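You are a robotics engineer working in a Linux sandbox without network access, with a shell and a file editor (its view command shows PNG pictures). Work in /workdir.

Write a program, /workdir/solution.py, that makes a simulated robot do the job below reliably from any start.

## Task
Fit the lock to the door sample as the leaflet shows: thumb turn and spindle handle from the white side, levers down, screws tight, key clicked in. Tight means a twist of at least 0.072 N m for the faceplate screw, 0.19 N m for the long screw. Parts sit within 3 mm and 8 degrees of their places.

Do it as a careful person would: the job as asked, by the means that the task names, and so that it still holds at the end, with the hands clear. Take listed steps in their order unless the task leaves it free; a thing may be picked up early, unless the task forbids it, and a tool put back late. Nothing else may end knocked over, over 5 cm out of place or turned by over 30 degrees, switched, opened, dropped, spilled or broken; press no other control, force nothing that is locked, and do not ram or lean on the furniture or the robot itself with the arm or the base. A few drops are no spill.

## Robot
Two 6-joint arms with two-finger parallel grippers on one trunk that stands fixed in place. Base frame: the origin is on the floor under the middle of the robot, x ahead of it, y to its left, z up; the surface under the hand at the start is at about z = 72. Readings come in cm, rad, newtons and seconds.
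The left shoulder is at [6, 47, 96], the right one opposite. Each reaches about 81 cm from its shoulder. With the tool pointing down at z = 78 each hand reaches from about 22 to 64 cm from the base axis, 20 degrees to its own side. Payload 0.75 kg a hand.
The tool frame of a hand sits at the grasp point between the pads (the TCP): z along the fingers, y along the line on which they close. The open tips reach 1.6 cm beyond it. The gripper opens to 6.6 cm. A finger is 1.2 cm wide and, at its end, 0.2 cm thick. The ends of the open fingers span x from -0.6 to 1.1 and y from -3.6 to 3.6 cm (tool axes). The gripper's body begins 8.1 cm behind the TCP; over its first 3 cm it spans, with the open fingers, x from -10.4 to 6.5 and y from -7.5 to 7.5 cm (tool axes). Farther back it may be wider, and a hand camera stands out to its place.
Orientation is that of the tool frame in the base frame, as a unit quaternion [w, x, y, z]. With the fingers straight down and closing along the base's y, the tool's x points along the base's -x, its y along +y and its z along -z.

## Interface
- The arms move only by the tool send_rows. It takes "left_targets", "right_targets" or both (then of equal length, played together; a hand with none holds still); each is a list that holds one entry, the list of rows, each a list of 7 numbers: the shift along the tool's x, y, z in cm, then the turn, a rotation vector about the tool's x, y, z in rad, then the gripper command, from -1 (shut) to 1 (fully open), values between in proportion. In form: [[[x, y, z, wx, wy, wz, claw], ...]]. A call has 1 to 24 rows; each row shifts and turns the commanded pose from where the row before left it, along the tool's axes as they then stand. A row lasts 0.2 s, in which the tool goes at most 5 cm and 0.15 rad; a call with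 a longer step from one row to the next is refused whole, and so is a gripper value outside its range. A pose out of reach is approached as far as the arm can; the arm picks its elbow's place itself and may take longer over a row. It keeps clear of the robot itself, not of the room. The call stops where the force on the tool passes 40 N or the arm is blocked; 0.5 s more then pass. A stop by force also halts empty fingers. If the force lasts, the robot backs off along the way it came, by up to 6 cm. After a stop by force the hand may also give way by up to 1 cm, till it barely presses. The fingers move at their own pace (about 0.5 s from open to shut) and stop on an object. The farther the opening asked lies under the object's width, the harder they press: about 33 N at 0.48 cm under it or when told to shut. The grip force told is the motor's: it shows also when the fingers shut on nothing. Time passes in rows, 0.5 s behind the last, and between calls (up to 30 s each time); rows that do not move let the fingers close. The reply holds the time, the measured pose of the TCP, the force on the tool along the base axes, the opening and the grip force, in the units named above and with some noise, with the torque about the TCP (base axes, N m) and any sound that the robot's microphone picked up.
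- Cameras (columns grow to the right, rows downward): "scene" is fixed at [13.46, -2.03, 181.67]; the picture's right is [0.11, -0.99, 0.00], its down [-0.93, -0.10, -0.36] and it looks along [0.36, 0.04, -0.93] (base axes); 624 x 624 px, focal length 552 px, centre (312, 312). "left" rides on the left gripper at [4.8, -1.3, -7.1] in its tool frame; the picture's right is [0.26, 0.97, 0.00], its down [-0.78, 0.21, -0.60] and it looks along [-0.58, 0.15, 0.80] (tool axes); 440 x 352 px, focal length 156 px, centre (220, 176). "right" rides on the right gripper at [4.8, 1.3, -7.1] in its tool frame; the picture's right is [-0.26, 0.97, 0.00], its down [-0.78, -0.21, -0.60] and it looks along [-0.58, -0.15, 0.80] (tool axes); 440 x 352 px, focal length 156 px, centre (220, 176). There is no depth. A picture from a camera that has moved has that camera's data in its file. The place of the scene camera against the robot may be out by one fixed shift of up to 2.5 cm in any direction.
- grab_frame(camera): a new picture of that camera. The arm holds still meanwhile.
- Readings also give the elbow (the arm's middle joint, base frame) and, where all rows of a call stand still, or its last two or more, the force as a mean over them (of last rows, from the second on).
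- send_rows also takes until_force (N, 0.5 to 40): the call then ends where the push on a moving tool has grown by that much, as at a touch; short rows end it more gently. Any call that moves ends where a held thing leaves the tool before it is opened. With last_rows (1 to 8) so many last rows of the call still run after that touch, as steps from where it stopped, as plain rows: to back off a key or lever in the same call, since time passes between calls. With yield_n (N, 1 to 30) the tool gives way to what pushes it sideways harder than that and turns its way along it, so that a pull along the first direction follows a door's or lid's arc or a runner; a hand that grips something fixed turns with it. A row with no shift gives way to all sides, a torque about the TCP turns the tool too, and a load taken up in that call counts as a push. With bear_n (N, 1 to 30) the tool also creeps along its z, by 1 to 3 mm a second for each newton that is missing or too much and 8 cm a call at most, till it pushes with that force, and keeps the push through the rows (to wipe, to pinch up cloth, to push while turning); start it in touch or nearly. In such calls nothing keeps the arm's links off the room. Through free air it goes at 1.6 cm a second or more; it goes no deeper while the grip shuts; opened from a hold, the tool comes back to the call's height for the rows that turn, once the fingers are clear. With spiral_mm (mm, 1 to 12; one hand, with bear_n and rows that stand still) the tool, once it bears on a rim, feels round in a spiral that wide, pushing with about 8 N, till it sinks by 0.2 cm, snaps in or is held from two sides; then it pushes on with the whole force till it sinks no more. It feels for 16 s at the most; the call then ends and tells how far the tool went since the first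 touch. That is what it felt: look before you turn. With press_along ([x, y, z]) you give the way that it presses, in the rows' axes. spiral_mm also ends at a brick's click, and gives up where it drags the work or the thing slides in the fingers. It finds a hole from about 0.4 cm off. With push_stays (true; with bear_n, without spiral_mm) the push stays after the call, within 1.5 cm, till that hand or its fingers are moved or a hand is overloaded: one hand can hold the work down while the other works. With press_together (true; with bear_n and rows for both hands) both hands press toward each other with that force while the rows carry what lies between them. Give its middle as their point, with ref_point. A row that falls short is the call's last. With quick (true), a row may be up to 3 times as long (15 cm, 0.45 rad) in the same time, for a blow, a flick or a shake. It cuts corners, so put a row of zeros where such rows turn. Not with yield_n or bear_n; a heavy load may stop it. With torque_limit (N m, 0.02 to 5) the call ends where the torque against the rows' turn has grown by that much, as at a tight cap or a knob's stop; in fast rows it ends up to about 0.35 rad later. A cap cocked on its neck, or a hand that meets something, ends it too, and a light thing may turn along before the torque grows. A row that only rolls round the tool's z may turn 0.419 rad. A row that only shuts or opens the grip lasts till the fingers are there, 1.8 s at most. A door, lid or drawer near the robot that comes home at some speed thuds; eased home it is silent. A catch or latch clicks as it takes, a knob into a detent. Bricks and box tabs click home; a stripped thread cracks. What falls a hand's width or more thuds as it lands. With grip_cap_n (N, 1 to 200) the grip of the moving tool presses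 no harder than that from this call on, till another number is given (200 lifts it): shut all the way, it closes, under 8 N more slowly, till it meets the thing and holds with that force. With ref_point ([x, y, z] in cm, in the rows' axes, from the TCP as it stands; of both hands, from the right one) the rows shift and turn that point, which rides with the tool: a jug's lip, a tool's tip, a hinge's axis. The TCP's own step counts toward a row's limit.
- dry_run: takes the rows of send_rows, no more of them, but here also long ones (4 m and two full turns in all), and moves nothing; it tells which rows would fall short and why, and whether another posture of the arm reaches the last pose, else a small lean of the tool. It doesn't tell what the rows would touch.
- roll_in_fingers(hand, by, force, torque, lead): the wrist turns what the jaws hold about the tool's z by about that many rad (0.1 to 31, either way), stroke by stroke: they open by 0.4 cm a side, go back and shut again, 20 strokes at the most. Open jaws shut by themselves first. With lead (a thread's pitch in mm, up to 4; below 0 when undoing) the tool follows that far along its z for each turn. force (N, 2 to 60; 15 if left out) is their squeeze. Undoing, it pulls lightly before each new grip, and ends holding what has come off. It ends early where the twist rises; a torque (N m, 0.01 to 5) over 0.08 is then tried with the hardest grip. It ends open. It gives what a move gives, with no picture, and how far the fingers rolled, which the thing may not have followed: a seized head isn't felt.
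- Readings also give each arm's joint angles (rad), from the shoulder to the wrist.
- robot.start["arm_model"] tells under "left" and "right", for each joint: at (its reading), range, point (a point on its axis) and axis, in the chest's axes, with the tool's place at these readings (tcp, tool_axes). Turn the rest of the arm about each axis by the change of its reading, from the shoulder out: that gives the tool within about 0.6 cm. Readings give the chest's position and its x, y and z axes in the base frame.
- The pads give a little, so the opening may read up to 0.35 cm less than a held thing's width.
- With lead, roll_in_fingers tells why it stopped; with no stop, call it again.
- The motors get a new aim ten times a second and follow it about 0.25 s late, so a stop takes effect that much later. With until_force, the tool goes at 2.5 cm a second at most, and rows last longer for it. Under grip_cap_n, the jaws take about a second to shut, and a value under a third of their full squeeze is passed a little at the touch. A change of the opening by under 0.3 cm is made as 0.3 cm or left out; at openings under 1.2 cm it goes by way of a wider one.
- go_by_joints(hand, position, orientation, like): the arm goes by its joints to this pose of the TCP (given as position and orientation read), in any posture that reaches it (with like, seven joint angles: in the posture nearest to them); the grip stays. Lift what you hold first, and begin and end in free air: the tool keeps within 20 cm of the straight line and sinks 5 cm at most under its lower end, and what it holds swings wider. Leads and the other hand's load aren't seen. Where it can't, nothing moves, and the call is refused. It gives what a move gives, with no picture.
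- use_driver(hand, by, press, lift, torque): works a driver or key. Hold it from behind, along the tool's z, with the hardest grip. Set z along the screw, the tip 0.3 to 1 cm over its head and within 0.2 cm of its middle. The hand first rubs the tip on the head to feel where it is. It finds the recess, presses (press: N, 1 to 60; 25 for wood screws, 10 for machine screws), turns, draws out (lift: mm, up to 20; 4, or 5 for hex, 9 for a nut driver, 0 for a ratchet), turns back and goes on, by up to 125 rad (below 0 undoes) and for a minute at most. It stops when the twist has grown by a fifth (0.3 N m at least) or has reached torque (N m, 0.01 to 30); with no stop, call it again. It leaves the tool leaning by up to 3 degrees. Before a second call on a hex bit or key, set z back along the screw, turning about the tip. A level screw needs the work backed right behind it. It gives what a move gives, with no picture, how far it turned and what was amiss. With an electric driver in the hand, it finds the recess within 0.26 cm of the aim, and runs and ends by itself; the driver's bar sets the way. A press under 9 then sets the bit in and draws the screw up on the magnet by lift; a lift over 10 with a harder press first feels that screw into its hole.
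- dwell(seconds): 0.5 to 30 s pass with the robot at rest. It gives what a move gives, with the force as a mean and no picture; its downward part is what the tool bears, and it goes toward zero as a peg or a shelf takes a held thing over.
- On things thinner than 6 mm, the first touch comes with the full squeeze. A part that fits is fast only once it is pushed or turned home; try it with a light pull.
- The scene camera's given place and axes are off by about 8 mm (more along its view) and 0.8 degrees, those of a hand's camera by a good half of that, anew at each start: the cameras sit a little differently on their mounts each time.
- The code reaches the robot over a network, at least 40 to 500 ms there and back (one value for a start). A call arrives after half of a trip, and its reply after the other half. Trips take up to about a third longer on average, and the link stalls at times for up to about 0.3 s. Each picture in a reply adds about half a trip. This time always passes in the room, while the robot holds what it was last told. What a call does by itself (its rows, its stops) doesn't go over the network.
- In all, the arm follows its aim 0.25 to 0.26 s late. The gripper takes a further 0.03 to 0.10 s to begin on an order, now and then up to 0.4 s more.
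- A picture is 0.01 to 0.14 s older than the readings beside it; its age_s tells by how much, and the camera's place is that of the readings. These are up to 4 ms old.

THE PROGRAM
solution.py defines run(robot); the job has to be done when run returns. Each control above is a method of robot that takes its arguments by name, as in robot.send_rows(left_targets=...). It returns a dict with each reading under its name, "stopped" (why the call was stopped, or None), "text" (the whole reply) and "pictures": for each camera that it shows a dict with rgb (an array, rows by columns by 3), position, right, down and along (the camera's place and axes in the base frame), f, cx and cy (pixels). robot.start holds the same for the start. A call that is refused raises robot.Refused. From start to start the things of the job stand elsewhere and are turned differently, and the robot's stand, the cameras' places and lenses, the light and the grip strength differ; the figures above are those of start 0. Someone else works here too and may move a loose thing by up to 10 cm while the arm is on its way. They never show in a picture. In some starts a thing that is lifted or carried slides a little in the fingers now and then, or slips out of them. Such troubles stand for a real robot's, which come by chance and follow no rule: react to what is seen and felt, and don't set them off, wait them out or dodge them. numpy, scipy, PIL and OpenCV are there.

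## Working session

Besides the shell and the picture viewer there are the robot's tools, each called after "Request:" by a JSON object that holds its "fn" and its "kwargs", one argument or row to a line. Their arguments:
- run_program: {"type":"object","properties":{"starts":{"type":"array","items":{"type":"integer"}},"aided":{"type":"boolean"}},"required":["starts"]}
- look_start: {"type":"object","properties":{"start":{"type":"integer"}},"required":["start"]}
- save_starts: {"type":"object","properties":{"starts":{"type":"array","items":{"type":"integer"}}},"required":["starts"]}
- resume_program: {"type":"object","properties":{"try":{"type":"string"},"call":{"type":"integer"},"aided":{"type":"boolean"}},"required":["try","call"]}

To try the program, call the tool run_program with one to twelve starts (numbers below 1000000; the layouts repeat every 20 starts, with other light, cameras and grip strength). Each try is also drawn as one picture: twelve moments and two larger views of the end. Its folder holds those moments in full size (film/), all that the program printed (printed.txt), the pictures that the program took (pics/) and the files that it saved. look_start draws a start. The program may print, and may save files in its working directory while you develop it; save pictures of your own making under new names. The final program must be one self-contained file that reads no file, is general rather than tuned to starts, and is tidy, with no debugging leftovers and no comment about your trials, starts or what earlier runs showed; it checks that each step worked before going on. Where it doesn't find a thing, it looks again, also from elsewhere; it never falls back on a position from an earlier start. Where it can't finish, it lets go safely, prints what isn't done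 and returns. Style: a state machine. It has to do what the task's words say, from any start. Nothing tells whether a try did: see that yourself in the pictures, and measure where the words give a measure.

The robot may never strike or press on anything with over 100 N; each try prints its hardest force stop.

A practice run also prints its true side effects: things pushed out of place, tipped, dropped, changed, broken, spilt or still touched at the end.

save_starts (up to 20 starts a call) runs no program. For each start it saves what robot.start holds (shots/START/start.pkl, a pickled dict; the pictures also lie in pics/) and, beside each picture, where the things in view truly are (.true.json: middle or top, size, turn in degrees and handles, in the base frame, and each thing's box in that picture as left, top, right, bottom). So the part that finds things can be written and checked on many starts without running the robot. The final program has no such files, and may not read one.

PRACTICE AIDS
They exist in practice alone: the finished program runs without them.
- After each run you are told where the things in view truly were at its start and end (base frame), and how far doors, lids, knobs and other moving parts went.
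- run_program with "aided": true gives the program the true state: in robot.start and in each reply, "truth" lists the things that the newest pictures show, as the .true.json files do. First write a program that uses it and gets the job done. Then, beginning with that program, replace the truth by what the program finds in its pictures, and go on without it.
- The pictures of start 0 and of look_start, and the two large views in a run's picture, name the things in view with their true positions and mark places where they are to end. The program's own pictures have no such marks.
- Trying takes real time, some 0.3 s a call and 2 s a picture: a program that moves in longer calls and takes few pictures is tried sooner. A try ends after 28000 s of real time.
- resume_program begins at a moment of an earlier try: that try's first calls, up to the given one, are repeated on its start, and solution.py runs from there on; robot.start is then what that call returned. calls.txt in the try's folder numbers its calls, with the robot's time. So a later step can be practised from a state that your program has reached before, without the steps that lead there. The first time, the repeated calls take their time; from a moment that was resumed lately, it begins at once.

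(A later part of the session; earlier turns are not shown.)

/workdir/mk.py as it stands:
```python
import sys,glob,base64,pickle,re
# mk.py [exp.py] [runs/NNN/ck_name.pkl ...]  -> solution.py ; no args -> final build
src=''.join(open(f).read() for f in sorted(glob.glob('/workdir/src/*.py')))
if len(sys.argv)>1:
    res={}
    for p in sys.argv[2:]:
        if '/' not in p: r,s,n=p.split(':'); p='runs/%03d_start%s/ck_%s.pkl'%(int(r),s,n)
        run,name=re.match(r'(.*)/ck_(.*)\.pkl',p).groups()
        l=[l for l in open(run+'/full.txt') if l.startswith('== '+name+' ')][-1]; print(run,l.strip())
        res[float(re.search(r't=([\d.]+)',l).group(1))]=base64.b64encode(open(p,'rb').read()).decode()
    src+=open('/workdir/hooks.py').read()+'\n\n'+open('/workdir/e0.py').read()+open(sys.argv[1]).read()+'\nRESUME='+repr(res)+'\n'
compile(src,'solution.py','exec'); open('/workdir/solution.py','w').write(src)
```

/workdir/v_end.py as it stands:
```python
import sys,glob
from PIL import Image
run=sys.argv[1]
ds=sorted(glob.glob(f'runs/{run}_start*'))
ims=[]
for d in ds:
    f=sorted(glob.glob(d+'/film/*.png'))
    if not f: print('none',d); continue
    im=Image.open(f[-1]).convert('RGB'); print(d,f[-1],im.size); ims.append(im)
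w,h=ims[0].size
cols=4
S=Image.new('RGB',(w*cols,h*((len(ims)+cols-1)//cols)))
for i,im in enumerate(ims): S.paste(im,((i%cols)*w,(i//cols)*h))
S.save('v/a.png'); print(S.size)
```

```bash
cd /workdir && python3 mk.py && python3 t_u.py; awk 'length>120' solution.py | wc -l; wc -l solution.py; rm -rf old/src_152; cp -r src old/src_152; cp solution.py old/final_152.py; grep -n "print(\|open(\|pickle\|import " solution.py; df -h /workdir | tail -1
```

```text
def run
arg own_effect self
arg stir self
arg bear self
0
2898 solution.py
7:import re
8:from contextlib import contextmanager, suppress
9:from enum import Enum
10:from functools import cached_property
12:import cv2
13:import numpy as np
14:from scipy.sparse.csgraph import dijkstra
15:from scipy.spatial.distance import cdist
16:from scipy.spatial.transform import Rotation
17:from scipy.special import erfcx
2886:            print("Not done:", "; ".join(step.value for step in pending))
2891:            print(f"Could not {state.value}: {trouble}")
2898:    print("The lock is fitted.")
/dev/vda        252G   21G   61G  26% /
```

Request:
{"fn": "run_program", "kwargs": {
  "starts": [700,701,702,703,704,705,706]
}}

```text
start 700: the program ran to its end; ended at 2117 s after 1152 calls; force stops 0; side effects: none; picture: runs/154_start700/film.png
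truly, at the start (base frame, cm): mortise lock middle [51.9, 18.2, 77.5], turned -72.0 degrees; lock cylinder middle [58.0, 41.4, 74.5], turned -154.0 degrees; spindle handle middle [43.4, 37.2, 72.9], turned 12.0 degrees; socket handle middle [35.9, -19.5, 72.9], turned 26.0 degrees; door key middle [68.4, -18.6, 74.4], turned -98.0 degrees; door sample middle [52.0, 0.0, 81.2], turned -90.0 degrees; screw stand middle [49.0, -37.5, 74.2], turned -57.0 degrees; electric cross screwdriver middle [68.3, -35.5, 87.9], turned -77.0 degrees; way bar (green end pushed in: it drives in; red: o middle [67.8, -35.6, 82.8], slid to 0.5 (shut -0.5, open 0.5); key rest middle [68.3, -18.7, 73.0], turned -98.0 degrees; tool block middle [68.4, -35.5, 75.5], turned -77.0 degrees; lock holder middle [51.9, 18.2, 74.0], turned -72.0 degrees
truly, at the end (base frame, cm): mortise lock middle [50.1, 0.1, 87.7], turned -91.0 degrees; lock cylinder middle [46.1, 1.8, 85.4], turned -93.0 degrees; spindle handle middle [53.6, 2.1, 80.5], turned -93.0 degrees; socket handle middle [53.7, -5.6, 80.5], turned 3.0 degrees; door key middle [46.6, -3.1, 85.5], turned -163.0 degrees; faceplate screw middle [40.0, 0.3, 89.7], turned -131.0 degrees; long screw middle [44.9, 0.2, 88.0], turned -91.0 degrees; screw stand middle [48.9, -37.5, 74.2], turned -57.0 degrees; electric cross screwdriver middle [68.4, -35.4, 87.9], turned -61.0 degrees; way bar (green end pushed in: it drives in; red: o middle [67.9, -35.7, 82.9], slid to 0.5 (shut -0.5, open 0.5); cylinder rest middle [58.5, 40.4, 73.0], turned -87.0 degrees; lock holder middle [51.9, 18.2, 74.0], turned -72.0 degrees
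truly, parts that move: way bar (green end pushed in: it drives in; red: o slides from -5 (shut) to 5 (open) mm: 5 at the start, 5 to 5 on the way, 5 at the end; electric cross screwdriver shaft turns from 0 (shut) to 360 (open) degrees: -0 at the start, -10892.6 to -0 on the way, -10892.6 at the end
Could not set the far faceplate screw: the far screw does not go in
Could not tighten the far faceplate screw: the right arm cannot reach that far
The lock is fitted.

start 701: the program ran to its end; ended at 1517 s after 836 calls; force stops 0; side effects: none; picture: runs/154_start701/film.png
truly, at the start (base frame, cm): mortise lock middle [51.2, 12.8, 77.5], turned -69.0 degrees; lock cylinder middle [49.5, 31.5, 74.5], turned -153.0 degrees; spindle handle middle [37.1, 30.6, 72.9], turned -2.0 degrees; socket handle middle [35.1, -19.9, 72.9], turned 4.0 degrees; door key middle [50.5, -25.0, 74.4], turned -93.0 degrees; faceplate screw middle [47.1, -31.7, 76.8], turned -81.0 degrees; long screw middle [48.3, -39.7, 75.4], turned -81.0 degrees; door sample middle [52.0, -5.0, 81.2], turned -90.0 degrees; lock holder middle [51.2, 12.8, 74.0], turned -69.0 degrees; cylinder rest middle [50.0, 30.6, 73.0], turned -86.0 degrees; electric cross screwdriver middle [59.7, -37.1, 87.9], turned -76.0 degrees; key rest middle [50.5, -25.2, 73.0], turned -93.0 degrees; screw stand middle [47.7, -35.7, 74.2], turned -81.0 degrees; way bar (green end pushed in: it drives in; red: o middle [59.2, -37.2, 82.8], slid to 0.5 (shut -0.5, open 0.5)
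truly, at the end (base frame, cm): mortise lock middle [49.9, -4.6, 87.7], turned -89.0 degrees; lock cylinder middle [45.9, -3.1, 85.4], turned -90.0 degrees; spindle handle middle [53.3, -2.6, 80.5], turned -68.0 degrees; socket handle middle [53.6, -10.3, 80.5], turned 4.0 degrees; door key middle [46.5, -8.0, 85.5], turned -164.0 degrees; faceplate screw middle [39.8, -4.9, 89.7], turned -157.0 degrees; faceplate screw middle [60.0, -4.3, 89.7], turned 169.0 degrees; long screw middle [44.7, -4.8, 88.0], turned 172.0 degrees; electric cross screwdriver middle [59.7, -36.9, 87.9], turned -68.0 degrees; way bar (green end pushed in: it drives in; red: o middle [59.3, -37.1, 82.8], slid to 0.5 (shut -0.5, open 0.5); screw stand middle [47.7, -35.7, 74.2], turned -81.0 degrees; cylinder rest middle [50.0, 30.6, 73.0], turned -86.0 degrees; tool block middle [59.8, -37.0, 75.5], turned -76.0 degrees; key rest middle [50.5, -25.2, 73.0], turned -93.0 degrees
truly, parts that move: way bar (green end pushed in: it drives in; red: o slides from -5 (shut) to 5 (open) mm: 5 at the start, 5 to 5 on the way, 5 at the end; electric cross screwdriver shaft turns from 0 (shut) to 360 (open) degrees: -0 at the start, -6788.7 to -0 on the way, -6788.7 at the end
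Could not snap the socket handle on: stopped in row 6 (right hand): the held thing left the tool; the commanded pose is now the measured one
The lock is fitted.

start 702: the program ran to its end; ended at 3065 s after 1327 calls; force stops 0; side effects: none; picture: runs/154_start702/film.png
truly, at the start (base frame, cm): mortise lock middle [48.0, 20.5, 77.5], turned -108.0 degrees; lock cylinder middle [66.7, 45.1, 74.5], turned -172.0 degrees; spindle handle middle [46.3, 42.5, 72.9], turned 5.0 degrees; socket handle middle [40.4, -14.0, 72.9], turned -10.0 degrees; door key middle [64.3, -18.7, 74.4], turned -83.0 degrees; faceplate screw middle [41.8, -29.1, 76.8], turned -82.0 degrees; faceplate screw middle [42.4, -33.1, 76.8], turned -82.0 degrees; long screw middle [43.0, -37.0, 75.4], turned -82.0 degrees; lock holder middle [48.0, 20.5, 74.0], turned -108.0 degrees; door sample middle [57.0, 5.0, 81.2], turned -90.0 degrees; screw stand middle [42.4, -33.1, 74.2], turned -82.0 degrees; electric cross screwdriver middle [57.9, -33.7, 87.9], turned -68.0 degrees; way bar (green end pushed in: it drives in; red: o middle [57.5, -33.9, 82.8], slid to 0.5 (shut -0.5, open 0.5); electric cross screwdriver shaft middle [58.0, -33.7, 77.5], turned to -0.0 degrees (shut 0.0, open 360.0); tool block middle [58.0, -33.6, 75.5], turned -68.0 degrees; key rest middle [64.3, -18.9, 73.0], turned -83.0 degrees
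truly, at the end (base frame, cm): mortise lock middle [54.6, 5.0, 87.7], turned -91.0 degrees; lock cylinder middle [50.7, 6.8, 85.4], turned -93.0 degrees; spindle handle middle [58.1, 6.9, 80.5], turned 176.0 degrees; socket handle middle [58.2, -0.7, 80.5], turned 0.0 degrees; door key middle [51.1, 1.9, 85.5], turned -164.0 degrees; faceplate screw middle [44.5, 5.2, 89.7], turned -131.0 degrees; faceplate screw middle [64.7, 4.9, 89.7], turned 97.0 degrees; long screw middle [49.4, 5.1, 88.0], turned -175.0 degrees; electric cross screwdriver middle [57.8, -33.8, 87.9], turned -60.0 degrees; way bar (green end pushed in: it drives in; red: o middle [57.5, -34.0, 82.8], slid to 0.5 (shut -0.5, open 0.5); screw stand middle [42.4, -33.1, 74.2], turned -82.0 degrees; electric cross screwdriver shaft middle [57.9, -33.6, 77.5], turned to -6839.7 degrees (shut 0.0, open 360.0); tool block middle [58.0, -33.6, 75.5], turned -68.0 degrees; lock holder middle [48.0, 20.5, 74.0], turned -108.0 degrees
truly, parts that move: way bar (green end pushed in: it drives in; red: o slides from -5 (shut) to 5 (open) mm: 5 at the start, 5 to 5 on the way, 5 at the end; electric cross screwdriver shaft turns from 0 (shut) to 360 (open) degrees: -0 at the start, -6839.8 to -0 on the way, -6839.7 at the end
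Could not put the lock into its mortise: stopped in row 6 (left hand): the held thing left the tool; the commanded pose is now the measured one
Could not put the spindle handle in from the white side: stopped in row 7 (left hand): the held thing left the tool; the commanded pose is now the measured one
Could not snap the socket handle on: stopped in row 7 (right hand): the held thing left the tool; the commanded pose is now the measured one
Could not snap the socket handle on: the hands find no way to take the socket handle
Could not snap the socket handle on: the hands find no way to take the socket handle
Could not snap the socket handle on: the hands find no way to take the socket handle
Could not snap the socket handle on: the hands find no way to take the socket handle
The lock is fitted.

start 703: the program ran to its end; ended at 2240 s after 1154 calls; force stops 1, the hardest at 40 N; side effects: none; picture: runs/154_start703/film.png
truly, at the start (base frame, cm): mortise lock middle [48.0, 19.2, 77.5], turned -95.0 degrees; lock cylinder middle [62.9, 37.3, 74.5], turned -163.0 degrees; spindle handle middle [48.1, 39.8, 72.9], turned 34.0 degrees; socket handle middle [43.3, -14.2, 72.9], turned -6.0 degrees; door key middle [59.9, -18.6, 74.4], turned -107.0 degrees; screw stand middle [44.4, -34.6, 74.2], turned -93.0 degrees; electric cross screwdriver middle [58.6, -39.6, 87.9], turned -96.0 degrees; lock holder middle [48.0, 19.2, 74.0], turned -95.0 degrees; way bar (green end pushed in: it drives in; red: o middle [58.2, -39.5, 82.8], slid to 0.5 (shut -0.5, open 0.5); door sample middle [57.0, 0.0, 81.2], turned -90.0 degrees; key rest middle [59.9, -18.7, 73.0], turned -107.0 degrees; tool block middle [58.7, -39.6, 75.5], turned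 -96.0 degrees
truly, at the end (base frame, cm): mortise lock middle [54.9, 0.2, 87.7], turned -93.0 degrees; lock cylinder middle [51.0, 2.0, 85.4], turned -95.0 degrees; spindle handle middle [58.5, 1.9, 80.5], turned -105.0 degrees; socket handle middle [58.0, -5.8, 80.6], turned -14.0 degrees; door key middle [51.2, -2.9, 85.5], turned -164.0 degrees; faceplate screw middle [44.8, 0.6, 89.7], turned 116.0 degrees; faceplate screw middle [65.0, -0.4, 89.7], turned 116.0 degrees; long screw middle [49.7, 0.4, 88.0], turned 167.0 degrees; electric cross screwdriver middle [58.3, -39.7, 87.9], turned -104.0 degrees; way bar (green end pushed in: it drives in; red: o middle [58.0, -39.5, 82.8], slid to 0.5 (shut -0.5, open 0.5); screw stand middle [44.5, -34.6, 74.2], turned -93.0 degrees; tool block middle [58.6, -39.6, 75.5], turned -96.0 degrees; lock holder middle [48.0, 19.1, 74.0], turned -95.0 degrees
truly, parts that move: way bar (green end pushed in: it drives in; red: o slides from -5 (shut) to 5 (open) mm: 5 at the start, 5 to 5 on the way, 5 at the end; electric cross screwdriver shaft turns from 0 (shut) to 360 (open) degrees: -0 at the start, -6905.2 to -0 on the way, -6905.2 at the end
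Could not put the spindle handle in from the white side: stopped in row 6 (right hand): the held thing left the tool; the commanded pose is now the measured one
Could not put the spindle handle in from the white side: the spindle handle is not where it was
Could not put the spindle handle in from the white side: the spindle handle is not where it was
Could not put the spindle handle in from the white side: the spindle handle is nowhere to be seen
Could not make room for the socket handle: stopped in row 6 (left hand): the force on the tool passed its limit at 40 N (the readings are from after the stop); the commanded pose is now the measured one
The lock is fitted.

start 704: the program ran to its end; ended at 1666 s after 842 calls; force stops 1, the hardest at 40 N; side effects: none; picture: runs/154_start704/film.png
truly, at the start (base frame, cm): mortise lock middle [48.1, 12.3, 77.5], turned -116.0 degrees; lock cylinder middle [65.7, 34.1, 74.5], turned -122.0 degrees; spindle handle middle [50.6, 36.4, 72.9], turned 19.0 degrees; socket handle middle [49.7, -21.6, 72.9], turned 27.0 degrees; door key middle [67.1, -17.9, 74.4], turned -87.0 degrees; faceplate screw middle [44.6, -31.4, 76.8], turned -88.0 degrees; faceplate screw middle [44.7, -35.4, 76.8], turned -88.0 degrees; long screw middle [44.8, -39.4, 75.4], turned -88.0 degrees; lock holder middle [48.1, 12.3, 74.0], turned -116.0 degrees; door sample middle [57.0, -5.0, 81.2], turned -90.0 degrees; screw stand middle [44.7, -35.4, 74.2], turned -88.0 degrees; electric cross screwdriver middle [70.8, -31.0, 87.9], turned -86.0 degrees; key rest middle [67.1, -18.1, 73.0], turned -87.0 degrees; way bar (green end pushed in: it drives in; red: o middle [70.3, -31.0, 82.8], slid to 0.5 (shut -0.5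, open 0.5)
truly, at the end (base frame, cm): mortise lock middle [54.9, -4.6, 87.7], turned -90.0 degrees; lock cylinder middle [50.9, -3.0, 85.4], turned -92.0 degrees; spindle handle middle [58.3, -2.7, 80.5], turned -147.0 degrees; socket handle middle [58.4, -10.3, 80.5], turned 175.0 degrees; door key middle [51.4, -7.8, 85.5], turned -153.0 degrees; faceplate screw middle [44.8, -4.7, 89.7], turned -155.0 degrees; faceplate screw middle [65.0, -4.6, 89.7], turned 123.0 degrees; long screw middle [49.7, -4.6, 88.0], turned -61.0 degrees; screw stand middle [44.7, -35.4, 74.2], turned -88.0 degrees; electric cross screwdriver middle [70.9, -30.8, 87.9], turned -86.0 degrees
truly, parts that move: way bar (green end pushed in: it drives in; red: o slides from -5 (shut) to 5 (open) mm: 5 at the start, 5 to 5 on the way, 5 at the end; electric cross screwdriver shaft turns from 0 (shut) to 360 (open) degrees: -0 at the start, -6932.7 to -0 on the way, -6932.6 at the end
Could not make room for the socket handle: stopped in row 2 (right hand): the force on the tool passed its limit at 40 N (the readings are from after the stop); the commanded pose is now the measured one
The lock is fitted.

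start 705: the program ran to its end; ended at 1378 s after 753 calls; force stops 0; side effects: none; picture: runs/154_start705/film.png
truly, at the start (base frame, cm): mortise lock middle [54.8, 26.2, 77.5], turned -106.0 degrees; lock cylinder middle [55.3, 42.5, 74.5], turned -175.0 degrees; spindle handle middle [39.7, 40.7, 72.9], turned -7.0 degrees; socket handle middle [52.7, -14.6, 72.9], turned 21.0 degrees; door key middle [67.0, -17.1, 74.4], turned -93.0 degrees; long screw middle [42.7, -35.8, 75.4], turned -104.0 degrees; electric cross screwdriver middle [57.4, -27.1, 87.9], turned -79.0 degrees; way bar (green end pushed in: it drives in; red: o middle [57.0, -27.2, 82.8], slid to 0.5 (shut -0.5, open 0.5); door sample middle [57.0, 5.0, 81.2], turned -90.0 degrees; screw stand middle [43.7, -31.9, 74.2], turned -104.0 degrees; electric cross screwdriver shaft middle [57.5, -27.1, 77.5], turned to -0.0 degrees (shut 0.0, open 360.0); lock holder middle [54.8, 26.2, 74.0], turned -106.0 degrees; tool block middle [57.6, -27.1, 75.5], turned -79.0 degrees
truly, at the end (base frame, cm): mortise lock middle [55.1, 4.8, 87.7], turned -91.0 degrees; lock cylinder middle [51.1, 6.5, 85.4], turned -93.0 degrees; spindle handle middle [58.6, 6.7, 80.5], turned -95.0 degrees; socket handle middle [58.4, -0.9, 80.5], turned -2.0 degrees; door key middle [51.5, 1.6, 85.5], turned -173.0 degrees; faceplate screw middle [44.9, 5.0, 89.7], turned 147.0 degrees; faceplate screw middle [65.1, 4.7, 89.7], turned 121.0 degrees; long screw middle [49.9, 4.9, 88.0], turned -179.0 degrees; electric cross screwdriver middle [57.5, -27.1, 87.9], turned -88.0 degrees; screw stand middle [43.7, -31.9, 74.2], turned -103.0 degrees; cylinder rest middle [55.5, 41.4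, 73.0], turned -108.0 degrees; lock holder middle [54.7, 26.2, 74.0], turned -106.0 degrees; tool block middle [57.7, -27.0, 75.5], turned -79.0 degrees
truly, parts that move: way bar (green end pushed in: it drives in; red: o slides from -5 (shut) to 5 (open) mm: 5 at the start, 5 to 5 on the way, 5 at the end; electric cross screwdriver shaft turns from 0 (shut) to 360 (open) degrees: -0 at the start, -6965.8 to -0 on the way, -6965.8 at the end
The lock is fitted.

start 706: the program ran to its end; ended at 1369 s after 755 calls; force stops 0; side effects: none; picture: runs/154_start706/film.png
truly, at the start (base frame, cm): mortise lock middle [58.0, 28.2, 77.5], turned -99.0 degrees; lock cylinder middle [62.0, 42.2, 74.5], turned -146.0 degrees; spindle handle middle [37.9, 49.0, 72.9], turned 7.0 degrees; socket handle middle [40.4, -8.7, 72.9], turned 0.0 degrees; door key middle [54.3, -10.3, 74.4], turned -63.0 degrees; faceplate screw middle [44.0, -19.6, 76.8], turned -76.0 degrees; faceplate screw middle [45.0, -23.5, 76.8], turned -76.0 degrees; long screw middle [45.9, -27.4, 75.4], turned -76.0 degrees; door sample middle [52.0, 10.0, 81.2], turned -90.0 degrees; screw stand middle [45.0, -23.5, 74.2], turned -76.0 degrees; electric cross screwdriver middle [55.9, -29.0, 87.9], turned -126.0 degrees; lock holder middle [58.0, 28.2, 74.0], turned -99.0 degrees; key rest middle [54.4, -10.4, 73.0], turned -63.0 degrees; way bar (green end pushed in: it drives in; red: o middle [55.5, -28.7, 82.8], slid to 0.5 (shut -0.5, open 0.5); cylinder rest middle [62.6, 41.3, 73.0], turned -79.0 degrees; tool block middle [56.0, -29.0, 75.5], turned -126.0 degrees
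truly, at the end (base frame, cm): mortise lock middle [49.8, 10.3, 87.7], turned -92.0 degrees; lock cylinder middle [45.9, 12.1, 85.4], turned -94.0 degrees; spindle handle middle [53.4, 12.0, 80.5], turned -99.0 degrees; socket handle middle [53.0, 4.4, 80.5], turned -6.0 degrees; door key middle [46.2, 7.1, 85.5], turned -16.0 degrees; faceplate screw middle [39.8, 10.6, 89.7], turned -80.0 degrees; faceplate screw middle [60.0, 9.8, 89.7], turned -139.0 degrees; long screw middle [44.7, 10.5, 88.0], turned 11.0 degrees; electric cross screwdriver middle [55.7, -29.1, 87.9], turned -127.0 degrees; screw stand middle [45.0, -23.5, 74.2], turned -76.0 degrees; tool block middle [56.1, -29.0, 75.5], turned -126.0 degrees; lock holder middle [57.9, 28.1, 74.0], turned -99.0 degrees; door sample middle [49.9, 10.2, 81.2], turned -92.0 degrees
truly, parts that move: way bar (green end pushed in: it drives in; red: o slides from -5 (shut) to 5 (open) mm: 5 at the start, 5 to 5 on the way, 5 at the end; electric cross screwdriver shaft turns from 0 (shut) to 360 (open) degrees: -0 at the start, -6853.1 to -0 on the way, -6853.1 at the end
The lock is fitted.
```

```bash
cd /workdir && python3 v_end.py 154; cat src/90_machine.py | tail -45; for s in 701 702 703 704; do echo == $s; grep -n -i "left the tool\|passed its limit" runs/154_start$s/calls.txt | cut -c1-220; done; head -5 runs/154_start702/calls.txt
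```

```text
runs/154_start700 runs/154_start700/film/11_2117s.png (640, 400)
runs/154_start701 runs/154_start701/film/11_1517s.png (640, 400)
runs/154_start702 runs/154_start702/film/11_3065s.png (640, 400)
runs/154_start703 runs/154_start703/film/11_2240s.png (640, 400)
runs/154_start704 runs/154_start704/film/11_1666s.png (640, 400)
runs/154_start705 runs/154_start705/film/11_1378s.png (640, 400)
runs/154_start706 runs/154_start706/film/11_1369s.png (640, 400)
(2560, 800)
    return {
        State.FIND_DOOR: job.find_door,
        State.FIND_THINGS: job.find_things,
        State.DOOR_IN_REACH: lambda: job.site_door(job.lock),
        State.LOCK: job.fit_lock,
        State.SET_NEAR: lambda: job.set_screw(near, -PILOT_X),
        State.SET_FAR: lambda: job.set_screw(far, PILOT_X),
        State.DRIVE_FAR: lambda: job.drive(far),
        State.DRIVE_NEAR: lambda: job.drive(near),
        State.STOW: job.stow_driver,
        State.CYLINDER: job.fit_cylinder,
        State.SET_LONG: lambda: job.set_screw(long, LONG_SCREW_X),
        State.DRIVE_LONG: lambda: job.drive(long),
        State.STOW_AGAIN: job.stow_driver,
        State.ROOM_FOR_SPINDLE: lambda: job.site_door(job.spindle),
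        State.SPINDLE: job.fit_spindle,
        State.ROOM_FOR_SOCKET: lambda: job.site_door(job.socket),
        State.SOCKET: job.fit_socket,
        State.KEY: job.fit_key,
        State.DOOR_BACK: job.return_door,
        State.CLEAR: job.clear_hands,
    }


def run(robot):
    job = Job(robot)
    actions = {**steps(job), State.RECOVER: job.recover}
    pending, failures = list(steps(job)), 0
    state = pending[0]
    while state is not State.END:
        if state is State.GIVE_UP:
            job.give_up()
            print("Not done:", "; ".join(step.value for step in pending))
            return
        try:
            actions[state]()
        except (Trouble, robot.Refused, np.linalg.LinAlgError) as trouble:
            print(f"Could not {state.value}: {trouble}")
            failures += 1
            state = State.RECOVER if failures < ATTEMPTS else State.GIVE_UP
        else:
            if state is not State.RECOVER:
                pending, failures = pending[1:], 0
            state = pending[0] if pending else State.END
    print("The lock is fitted.")
== 701
== 702
== 703
== 704
1 1.6 s send_rows
2 4.5 s send_rows
3 5.0 s grab_frame
4 8.3 s send_rows
5 8.8 s grab_frame
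```

View /workdir/v/a.png

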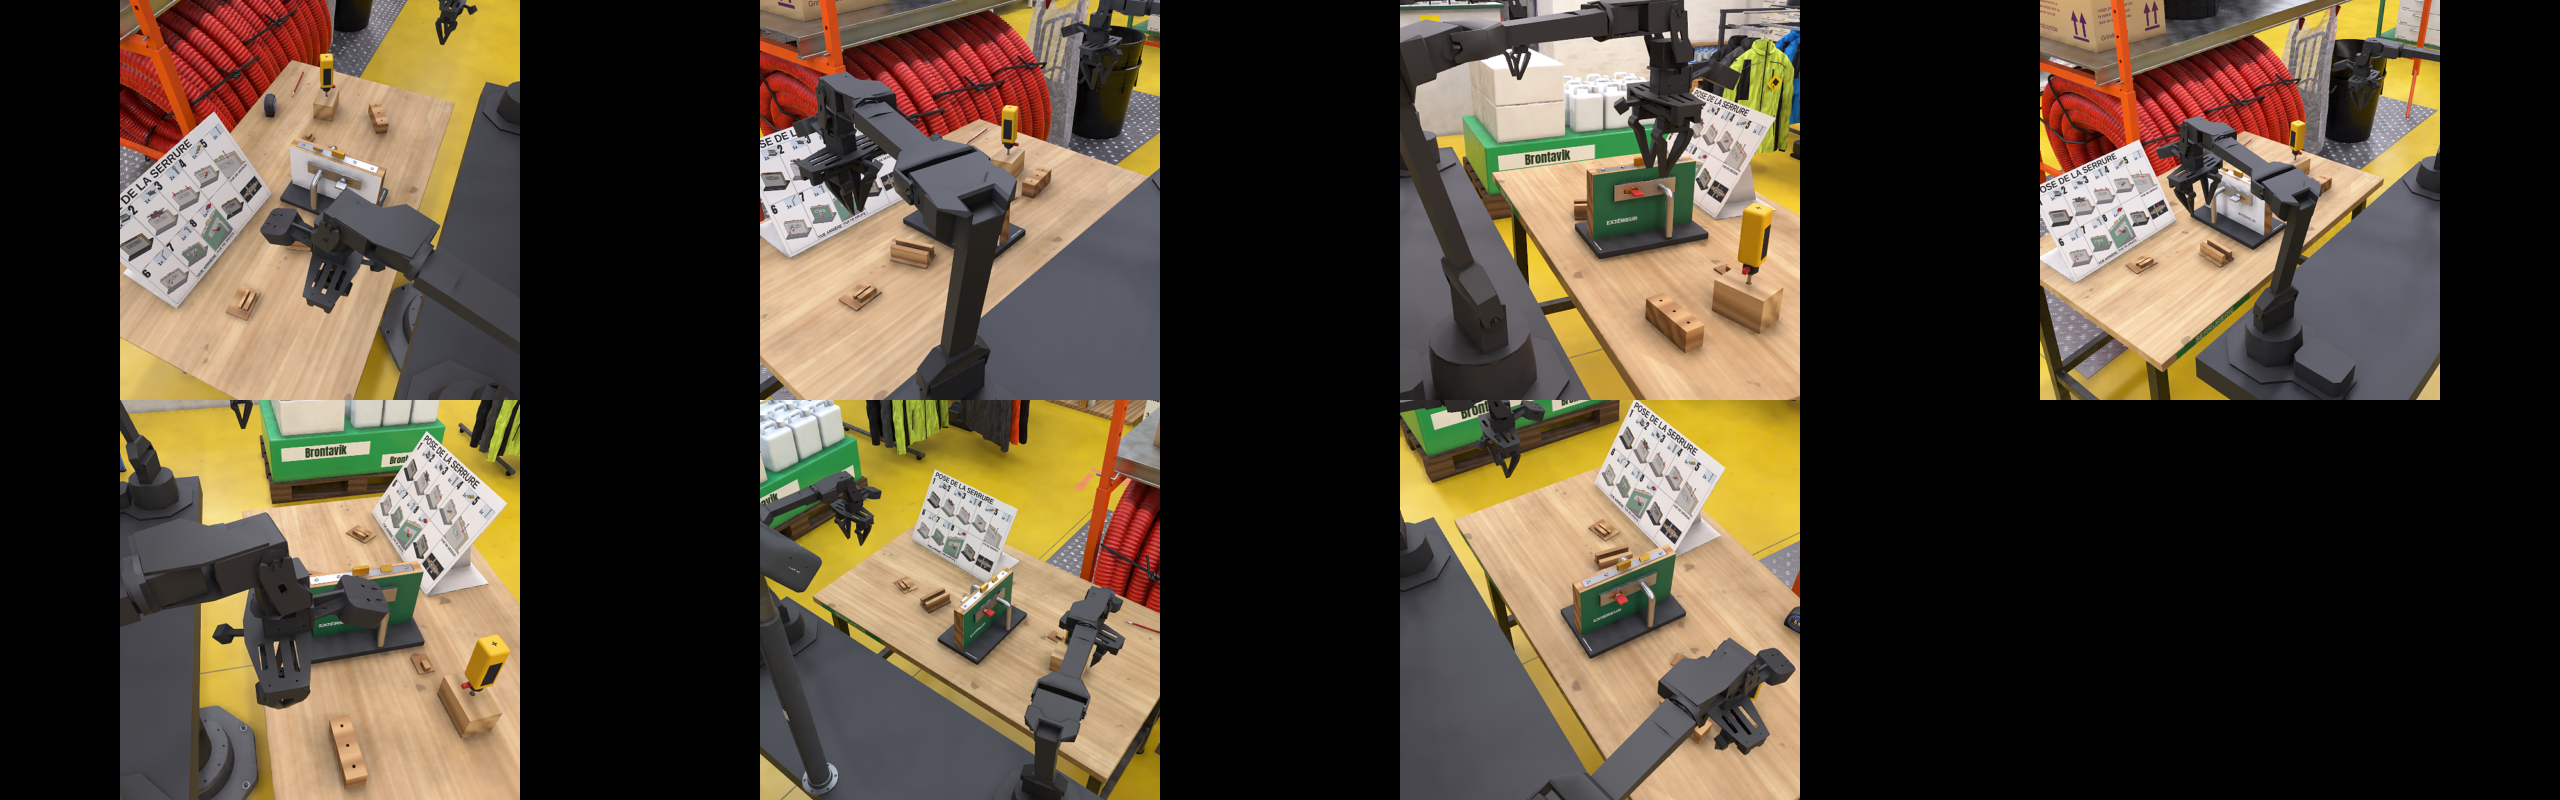

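```bash
cd /workdir && ls runs/154_start704 runs/154_start704/film; grep -v "send_rows$\|grab_frame$" runs/154_start704/calls.txt | head -20; ls runs/154_start704/pics/*.png | wc -l; ls runs/154_start704/pics/*.png | xargs -n1 basename | tr '\n' ' '; cat ps.py; cat src/80_steps.py
```

```text
runs/154_start704:
calls.txt
film
film.png
pics
printed.txt
solution.py

runs/154_start704/film:
00_0s.png
01_54s.png
02_94s.png
03_173s.png
04_278s.png
05_386s.png
06_602s.png
07_788s.png
08_975s.png
09_1212s.png
10_1416s.png
11_1666s.png
61 134.8 s go_by_joints
62 135.8 s go_by_joints
94 191.0 s go_by_joints
467 965.6 s go_by_joints
574 1177.0 s go_by_joints
575 1178.1 s go_by_joints
576 1179.0 s go_by_joints
616 1250.1 s go_by_joints
713 1430.0 s go_by_joints
714 1431.0 s go_by_joints
718 1436.0 s go_by_joints
827 1626.0 s go_by_joints
199
000_left.png 000_right.png 000_scene.png 003_left.png 006_left.png 008_left.png 011_left.png 013_left.png 018_right.png 021_right.png 023_right.png 026_right.png 028_right.png 034_left.png 040_right.png 045_left.png 048_left.png 050_left.png 053_left.png 055_left.png 060_right.png 063_right.png 065_right.png 068_right.png 070_right.png 076_left.png 085_right.png 091_right.png 094_right.png 125_left.png 128_right.png 132_left.png 138_left.png 140_left.png 147_left.png 155_left.png 156_right.png 159_left.png 160_right.png 179_left.png 180_right.png 184_right.png 190_right.png 192_right.png 196_right.png 201_right.png 202_left.png 204_right.png 205_left.png 214_right.png 215_left.png 219_right.png 225_right.png 227_right.png 231_right.png 237_right.png 238_left.png 240_right.png 241_left.png 249_right.png 250_left.png 253_right.png 258_right.png 260_right.png 265_right.png 272_right.png 273_left.png 275_right.png 276_left.png 298_right.png 299_left.png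 301_right.png 302_left.png 323_right.png 324_right.png 326_right.png 342_right.png 344_left.png 350_left.png 352_left.png 356_left.png 362_left.png 363_right.png 365_left.png 366_right.png 389_left.png 390_right.png 394_left.png 395_right.png 398_right.png 404_right.png 406_right.png 410_right.png 416_right.png 417_left.png 419_right.png 420_left.png 436_right.png 437_left.png 439_right.png 444_right.png 446_right.png 452_right.png 459_right.png 460_left.png 462_right.png 463_left.png 484_right.png 485_right.png 487_right.png 502_right.png 507_right.png 509_right.png 527_left.png 530_right.png 533_left.png 537_left.png 539_left.png 544_left.png 551_right.png 552_left.png 554_right.png 555_left.png 562_right.png 563_left.png 569_left.png 570_right.png 572_left.png 573_right.png 578_left.png 579_right.png 587_left.png 588_right.png 590_left.png 591_right.png 610_left.png 611_right.png 616_left.png 617_right.png 621_right.png 623_right.png 640_left.png 643_right.png 650_right.png 652_right.png 680_left.png 684_right.png 687_right.png 691_right.png 693_right.png 698_right.png 703_left.png 704_right.png 706_left.png 707_right.png 713_left.png 714_right.png 720_right.png 721_left.png 723_right.png 724_left.png 730_right.png 731_left.png 737_right.png 738_left.png 740_right.png 741_left.png 748_left.png 750_left.png 780_right.png 781_left.png 784_right.png 788_right.png 790_right.png 794_right.png 800_left.png 801_right.png 803_left.png 804_right.png 814_left.png 815_right.png 820_right.png 821_left.png 823_right.png 824_left.png 831_right.png 832_left.png 837_right.png 838_left.png 840_right.png 841_left.png 857_right.png 858_left.png 862_right.png 863_left.png 870_right.png 872_right.png 897_left.png 902_right.png import sys,glob,cv2
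from sheet import sheet
ims=[];lab=[]
for a in sys.argv[2:]:
    r,n=a.split(':'); run='runs/%s_start%s'%tuple(r.split('_'))
    for k in n.split(','):
        f=glob.glob(f'{run}/pics/{int(k):03d}_*.png')[0]; ims.append(cv2.imread(f)[:,:,::-1]); lab.append(r+' '+f.split('/')[-1])
sheet(ims,4,out='v/%s.png'%sys.argv[1],labels=lab)


# ----------------------------------------------------------------------------
# The steps of the job.
# ----------------------------------------------------------------------------

FREE_REACH, LADEN_REACH, WRIST_REACH = 74.5, 68.0, 58.5     # level distances from a shoulder
PUSH_REACH = 49.0                                           # farther ahead, the waists push sideways too feebly
DOOR_HOLDS = 6.5                                            # a push that does not slide the door sample
PAYLOAD = 7.0
SPINDLE_SEAT = pose((SPINDLE_X, PLATE_FACE, HOLE_HEIGHT))


class Job(Inserting):
    def __init__(self, robot):
        super().__init__(robot)
        self.door_place = None      # where the door sample stood at first

    # Where the door sample stands

    def site_costs(self, shifts, purpose):
        """What speaks against each shift of the door sample, above all for the part that is to go in next:
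        the arms' reach, and things that stand in the way of its base or of the hanging levers."""
        door, solids = self.door.pose, self.scene.solids([self.door, *self.door.borne])

        def beyond(arm, point, reach):
            return np.maximum(arm.span(place(door, point) + shifts) - reach, 0)

        def hindrance(arm, way):
            lever = place(door, [(SPINDLE_X, -y * arm.sense, 3.4) for y in PLATE_FACE + NECK + np.arange(way + 1)])
            return (5 * np.maximum(0.8 - gaps(lever + shifts[:, None], TUBE, solids), 0)
                    + beyond(arm, (SPINDLE_X, -22.6 * arm.sense, 0), WRIST_REACH))

        laden = [beyond(arm, PILOT_X * X, LADEN_REACH) for arm in (self.left, self.right)]
        screws = (beyond(self.right, PILOT_X * X, FREE_REACH) + np.min(laden, 0)
                  + beyond(self.left, 0 * X, LADEN_REACH - 2))
        spindle, socket = hindrance(self.left, 11), hindrance(self.right, 5)
        too_far = np.maximum(place(door, SPINDLE_X * X)[0] + shifts[:, 0] - PUSH_REACH, 0)
        needs = {self.lock: 4 * screws + 2 * (laden[1] > 1.5) + 4 * np.minimum(spindle + socket, 1),
                 self.spindle: 20 * spindle + 4 * np.minimum(socket, 1), self.socket: 20 * socket + too_far}
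        base = place(door, lattice((-14.5, -8.5), (14.5, 8.5), 1) + 0.4 * Z)
        rim = np.vstack([base[0], base[-1], base[:, 0], base[:, -1]])
        room = np.array([gaps(rim + share * shifts[:, None], 0, solids) for share in np.linspace(0, 1, 6)])
        return (needs[purpose] + 0.3 * np.linalg.norm(shifts, axis=1) + 0.3 * np.abs(shifts[:, 1])
                + 1000 * (room.min(0) < np.minimum(room[0] - 0.1, 1)) + 2 * np.maximum(2.5 - room[-1], 0))

    def site_door(self, purpose):
        """Slides the door sample to where there is reach and room to put a part in, as long as that is worth it."""
        if self.door_place is None:
            self.door_place = self.door.pose[:3, 3]
        for effort in (3, 12, 12):
            shifts = lattice((-16, -8), (16, 8), 1).reshape(-1, 3)
            away = self.door.pose[:3, 3] + shifts - self.door_place
            shifts = shifts[(np.abs(away[:, :2] - (-5.5, 0)) < (10, 8.5)).all(1) | ~shifts.any(1)]
            shift = shifts[np.argmin(self.site_costs(shifts, purpose) + effort * shifts.any(1))]
            if not shift.any():
                return
            self.shift_door(shift)

    def return_door(self):
        for _ in range(3):
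            away = flat(self.door_place - self.door.pose[:3, 3])
            if np.linalg.norm(away) < 3.8:
                return
            self.shift_door(away - 2 * unit(away))
        raise Trouble("the door sample is not back in its place")

    def shift_door(self, shift):
        """The arm whose soft waist has less to bear slides the door sample, and takes some of its weight meanwhile."""
        door, way, options = self.door, unit(shift), []
        for arm in self.scene.arms:
            places = [shifted(door.pose, shift + 6 * way), door.pose]
            merits, joints = rate(arm, door, door.grasps, places, without=door.borne)
            merits = np.minimum(merits, rate(arm, door, door.grasps, [door.pose])[0])
            points = place(door.pose, door.grasps["pose"][:, :3, 3])
            merits -= (0.3 * np.abs(np.cross(points - arm.shoulder[:3, 3], way)[:, 2])
                       + (0.1 + abs(way[1])) * np.abs(door.grasps["pose"][:, 0, 3]))
            options += [(merits[choice], arm, door.grasps[choice], joints[choice, -1]) for choice in best_of(merits, 1)]
        if not options:
            raise Trouble("the hands find no way to shift the door sample")
        _, arm, grasp, standoff = max(options, key=lambda option: option[0])
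        self.park(arm.other)
        self.take(arm, door, grasp, standoff)
        with door.trying(grasp):
            arm.haul(shifted(arm.tool.pose, shift), 25, force=3 * way + PAYLOAD * Z)
        arm.rest()
        self.release_door(arm)
        self.find_door()

    def release_door(self, arm):
        self.let_go(arm)
        self.note(self.door, upright(self.door.pose), 0.4, 3)
        self.park(arm)

    # The lock and its screws

    def fit_lock(self):
        arm, lock = self.left, self.lock
        course = Course(lock, self.door, [pose(DOOR_TOP * Z)], -Z, (0, 0, -7.4), 7.1, hover=3.5)
        self.door.shape = door_shape(lock_in=course.engaged)
        self.fetch(arm, course, lift=6, tilt=20)
        eyes = self.oversee(course, 17)
        self.enter(course, eyes, 0.6)
        if not self.slide(course, 0.6, longest=1.2):
            raise Trouble("the lock sticks in its mortise")
        self.door.shape = door_shape(lock_in=True)
        for radius in (0.15, 0.2, 0.25, 0.3, 0.3):
            self.bear(course, 0.3, 2)
            self.stir(course, radius, 3)
            self.let_go(arm, self.door)
            self.door.loosen(lying(self.door.pose, 0.1, 0.4))
            lock.reset(self.door, pose((DOOR_TOP + 0.15) * Z), doubt([0.1, 0.1, 0.15], [1, 0.6, 0.5]))
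            if lock in self.see([arm, *eyes], self.door, lock) and course.short + 11 * abs(lock.local[2, 0]) < 0.19:
                self.scene.tie(lock, self.door, course.place(0), doubt([0.1, 0.08, 0.02], [0.5, 0.1, 0.3]))
                return
            self.take(arm, lock, lock.taken, arm.joints)
        raise Trouble("the faceplate does not lie flush")

    def set_screw(self, screw, x):
        arm, length = self.right, screw.shape.length
        seats = spun(pose((x, 0, DOOR_TOP + PROUD + 0.2)))
        course = Course(screw, self.door, seats, -Z, -length * Z, length - PROUD - 0.2, hover=2)
        self.fetch(arm, course, lift=length - 0.5, tilt=60)
        eyes = self.oversee(course, 11)
        for _ in range(6):
            self.enter(course, eyes, 0.4)
            if arm.haul(course.tool(0), 1.5, stride=0.6) < 0.5:
                break
            self.draw_out(course)
        else:
            raise Trouble(f"the {screw.name} does not go in")
        self.let_go(arm, self.door)
        screw.reset(self.door, pose((x, 0, DOOR_TOP + PROUD)), doubt(0.03, [1, 1, 0]))
        self.confirm(screw, [arm, *eyes])

    def drive(self, screw):
        """Sets the bit on a screw and bears on it, which starts the motor, until the clutch clicks.
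        The screw is tight if it has sunk by then, or if the clutch clicks again on a second go."""
        arm, clicks = self.driver.bearer or self.right, 0
        if arm.span(screw.pose[:3, 3]) > max(LADEN_REACH, arm.other.span(screw.pose[:3, 3])) + 1.5:
            arm = arm.other
        course = Course(self.driver, screw, spun(np.eye(4)), -Z, (0, 0, 0), 0, hover=3)
        self.fetch(arm, course, lift=8, tilt=25)
        eyes = self.oversee(course, 12)
        self.glance(course, eyes)
        for _ in range(10):
            self.creep(course, eyes, 0.25)
            for depth in (0.5, 0.75, 1.0, 1.25):
                if course.short < 0.4 - depth:
                    arm.follow(arm.track([course.tool(-depth)]), pace=0.06, free=False)
            if course.astray < 0.13:
                if self.press(course, (2, 4, 7, 10, 13) + (16,) * 8) and not self.press(course, (16, 16)):
                    clicks += 1
                    if screw.local[2, 3] + course.short < DOOR_TOP + PROUD - 0.3 or clicks > 1:
                        break
                screw.loosen(doubt([0, 0, 0.25], 0))
                self.driver.loosen(0.2 * self.driver.play)
        else:
            raise Trouble(f"the {screw.name} is not tight")
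        self.draw_bit(course)
        screw.reset(self.door, pose((*screw.local[:2, 3], DOOR_TOP + 0.4)), doubt(0.03, [1, 1, 0]))

    def find_block(self, arm):
        """The hand that bears the driver sees only what is under it, so it goes all round the block's place."""
        block, was, tool = self.block, self.block.pose, arm.tool.pose
        options = [(0.55, was)]
        for angle in np.arange(0, 360, 72) + RANDOM.uniform(0, 72):
            lookout = shifted(tool, 2 * Z + 2 * flat(tool[:3, 2]) + 6.5 * turn(Z * angle * DEG) @ X)
            with suppress(Trouble):
                arm.travel(arm.nearest(lookout, arm.joints), pace=3, tilt=25)
            views = {arm: arm.look()}
            for shift in lattice((-9, -9), (9, 9), 3).reshape(-1, 3):
                block.reset(None, shifted(was, shift), lying(was, 1.5, 8))
                fit = self.scene.fit(views, block)[0]
                options.append((fit.proof, upright(fit.poses[0])))
        where = max(options, key=lambda option: option[0])[1]
        block.reset(None, where, lying(was, 0.5, 3))
        if where is was:
            raise Trouble("the tool block is nowhere to be seen")

    def stow_driver(self):
        arm, angles = self.right, np.arange(-16, 17, 8)
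        seats = [pose(0.6 * Z, turn(Z * angle * DEG)) for angle in angles]
        course = Course(self.driver, self.block, seats, -Z, (0, 0, 0), 6.4, costs=0.006 * angles ** 2)
        self.fetch(arm, course, lift=8, tilt=25)
        if not course.engaged and not any(self.see([arm], self.block) for _ in range(2)):
            self.find_block(arm)
            self.fetch(arm, course, lift=8, tilt=25)
        self.enter(course, [], 0.6)
        self.slide(course, 0.2, longest=1.2)
        if course.short > 1.5:
            raise Trouble("the driver sticks in its block")
        if abs(heading(inverse(course.place(0)) @ self.driver.pose)) > 4 * DEG:
            arm.line(course.tool(course.short + 0.1), free=False)
        self.let_go(arm)
        self.driver.loosen(doubt(0.15, [1.5, 1.5, 10]))
        if not self.see([arm], self.driver):
            self.examine(self.driver, [arm])
        if abs(heading(inverse(self.block.pose) @ self.driver.pose)) > 23 * DEG:
            raise Trouble("the driver has turned in its block")

    # The parts that go in from the sides

    def fit_level(self, arm, course, lift, distance, back):
        """Puts a part in along a level way and presses it home, if need be while the other hand holds `back`."""
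        part = course.part
        self.fetch(arm, course, lift)
        self.scene.snapped &= course.engaged
        eyes = self.oversee(course, distance)
        self.enter(course, eyes, 0.55)
        if back is self.spindle or not self.send_home(course, eyes, DOOR_HOLDS, 0.15):
            self.brace(arm.other, back, part.pose[:3, 3])
            if not self.send_home(course, [], 11 if back is self.door else 6, 0.25):
                raise Trouble(f"the {part.name} does not go home")
        if back is self.spindle:
            back.reset(self.door, SPINDLE_SEAT, doubt([0.04, 0.15, 0.04], 1.5))
        self.let_go(arm, self.door)
        if arm.other.backing is not None:
            self.withdraw(arm.other)
        self.door.loosen(lying(self.door.pose, 0.2, 0.7))
        part.reset(self.door, inverse(self.door.pose) @ course.place(0.05), doubt([0.04, 0.2, 0.04], 1.5))
        self.confirm(part, [arm, *eyes])
        if not course.is_home():
            raise Trouble(f"the {part.name} has not stayed home")

    def fit_cylinder(self):
        course = Course(self.cylinder, self.door, [pose((CYLINDER_X, -0.1, HOLE_HEIGHT))], -Y, (-0.8, -3, 0), 6.02)
        self.fit_level(self.left, course, 3, 14, self.door)

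    def fit_spindle(self):
        course = Course(self.spindle, self.door, [SPINDLE_SEAT], -Y, -SPINDLE * Y, SPINDLE)
        self.fit_level(self.left, course, 6, 14, self.door)
        self.spindle.play = doubt([0.03, 0.5, 0.03], [2, 1, 2])

    def fit_socket(self):
        seat = pose(-2 * PLATE_FACE * Y, turn(np.pi * Z))
        course = Course(self.socket, self.spindle, [seat], Y, (0, 0, 0), 1.76, snaps=True)
        self.fit_level(self.right, course, 6, 12, self.spindle)

    def fit_key(self):
        course = Course(self.key, self.cylinder, [pose(-3 * Y)], Y, 2.6 * Y, 2.6, snaps=True)
        self.fit_level(self.right, course, 3, 10, self.cylinder)

    # After trouble

    def recover(self):
        """Brings both arms to rest and clear of things, and finds out anew what they hold."""
        for arm in self.scene.arms:
            arm.rest()
            arm.links.loosen(np.eye(6) * (0.3 * DEG) ** 2)
        for arm in self.scene.arms:
            if arm.load is self.door:
                self.release_door(arm)
            elif arm.load is not None and arm.opening < 0.08:
                self.lose(arm)
        for arm in self.free_arms:
            with suppress(Trouble):
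                if arm.claw == -1 or arm.clearance(arm.joints) < 1.5:
                    self.withdraw(arm)
            self.park(arm)
        for arm in self.scene.arms:
            if arm.load is not None:
                self.draw_out(self.course)
                arm.load.mishaps += 1
                is_found = any(self.regain(arm) for _ in range(2))
                is_awkward = arm.load.mishaps > 2 and arm.load.weight < 2
                if (is_awkward or not is_found) and not self.course.engaged:
                    self.park(arm.other)
                    self.lay_down(arm)
        if self.scene.floor == BENCH:
            self.find_door()

    def lose(self, arm):
        """The load has left the fingers: it has either sunk into its hole or fallen somewhere."""
        part, course = arm.load, self.course
        part.known, part.fall, arm.load = course.engaged, None if course.engaged else part.pose, None
        part.hand_to(self.door if course.engaged and part is not self.driver else None)
        if course.engaged and course.way[2] < -0.5:
            part.local = shifted(part.local, -course.short * Z)

    def give_up(self):
        """Leaves nothing in the hands, and the tool and the door sample in their places if it can."""
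        troubles = Trouble, self.robot.Refused, np.linalg.LinAlgError
        with suppress(*troubles):
            self.recover()
            if self.driver.bearer is not None:
                self.stow_driver()
        for arm in self.scene.arms:
            with suppress(*troubles):
                self.unload(arm)
        with suppress(*troubles):
            if self.door_place is not None and len(self.free_arms) == 2:
                self.return_door()
        for arm in self.scene.arms:
            with suppress(*troubles):
                self.unload(arm)

    def unload(self, arm):
        if arm.load is not None and (arm.load is self.door or self.course.engaged):
            self.let_go(arm)
        elif arm.load is not None:
            self.lay_down(arm)
        self.park(arm)

    def clear_hands(self):
        for arm in self.scene.arms:
            self.park(arm)
```

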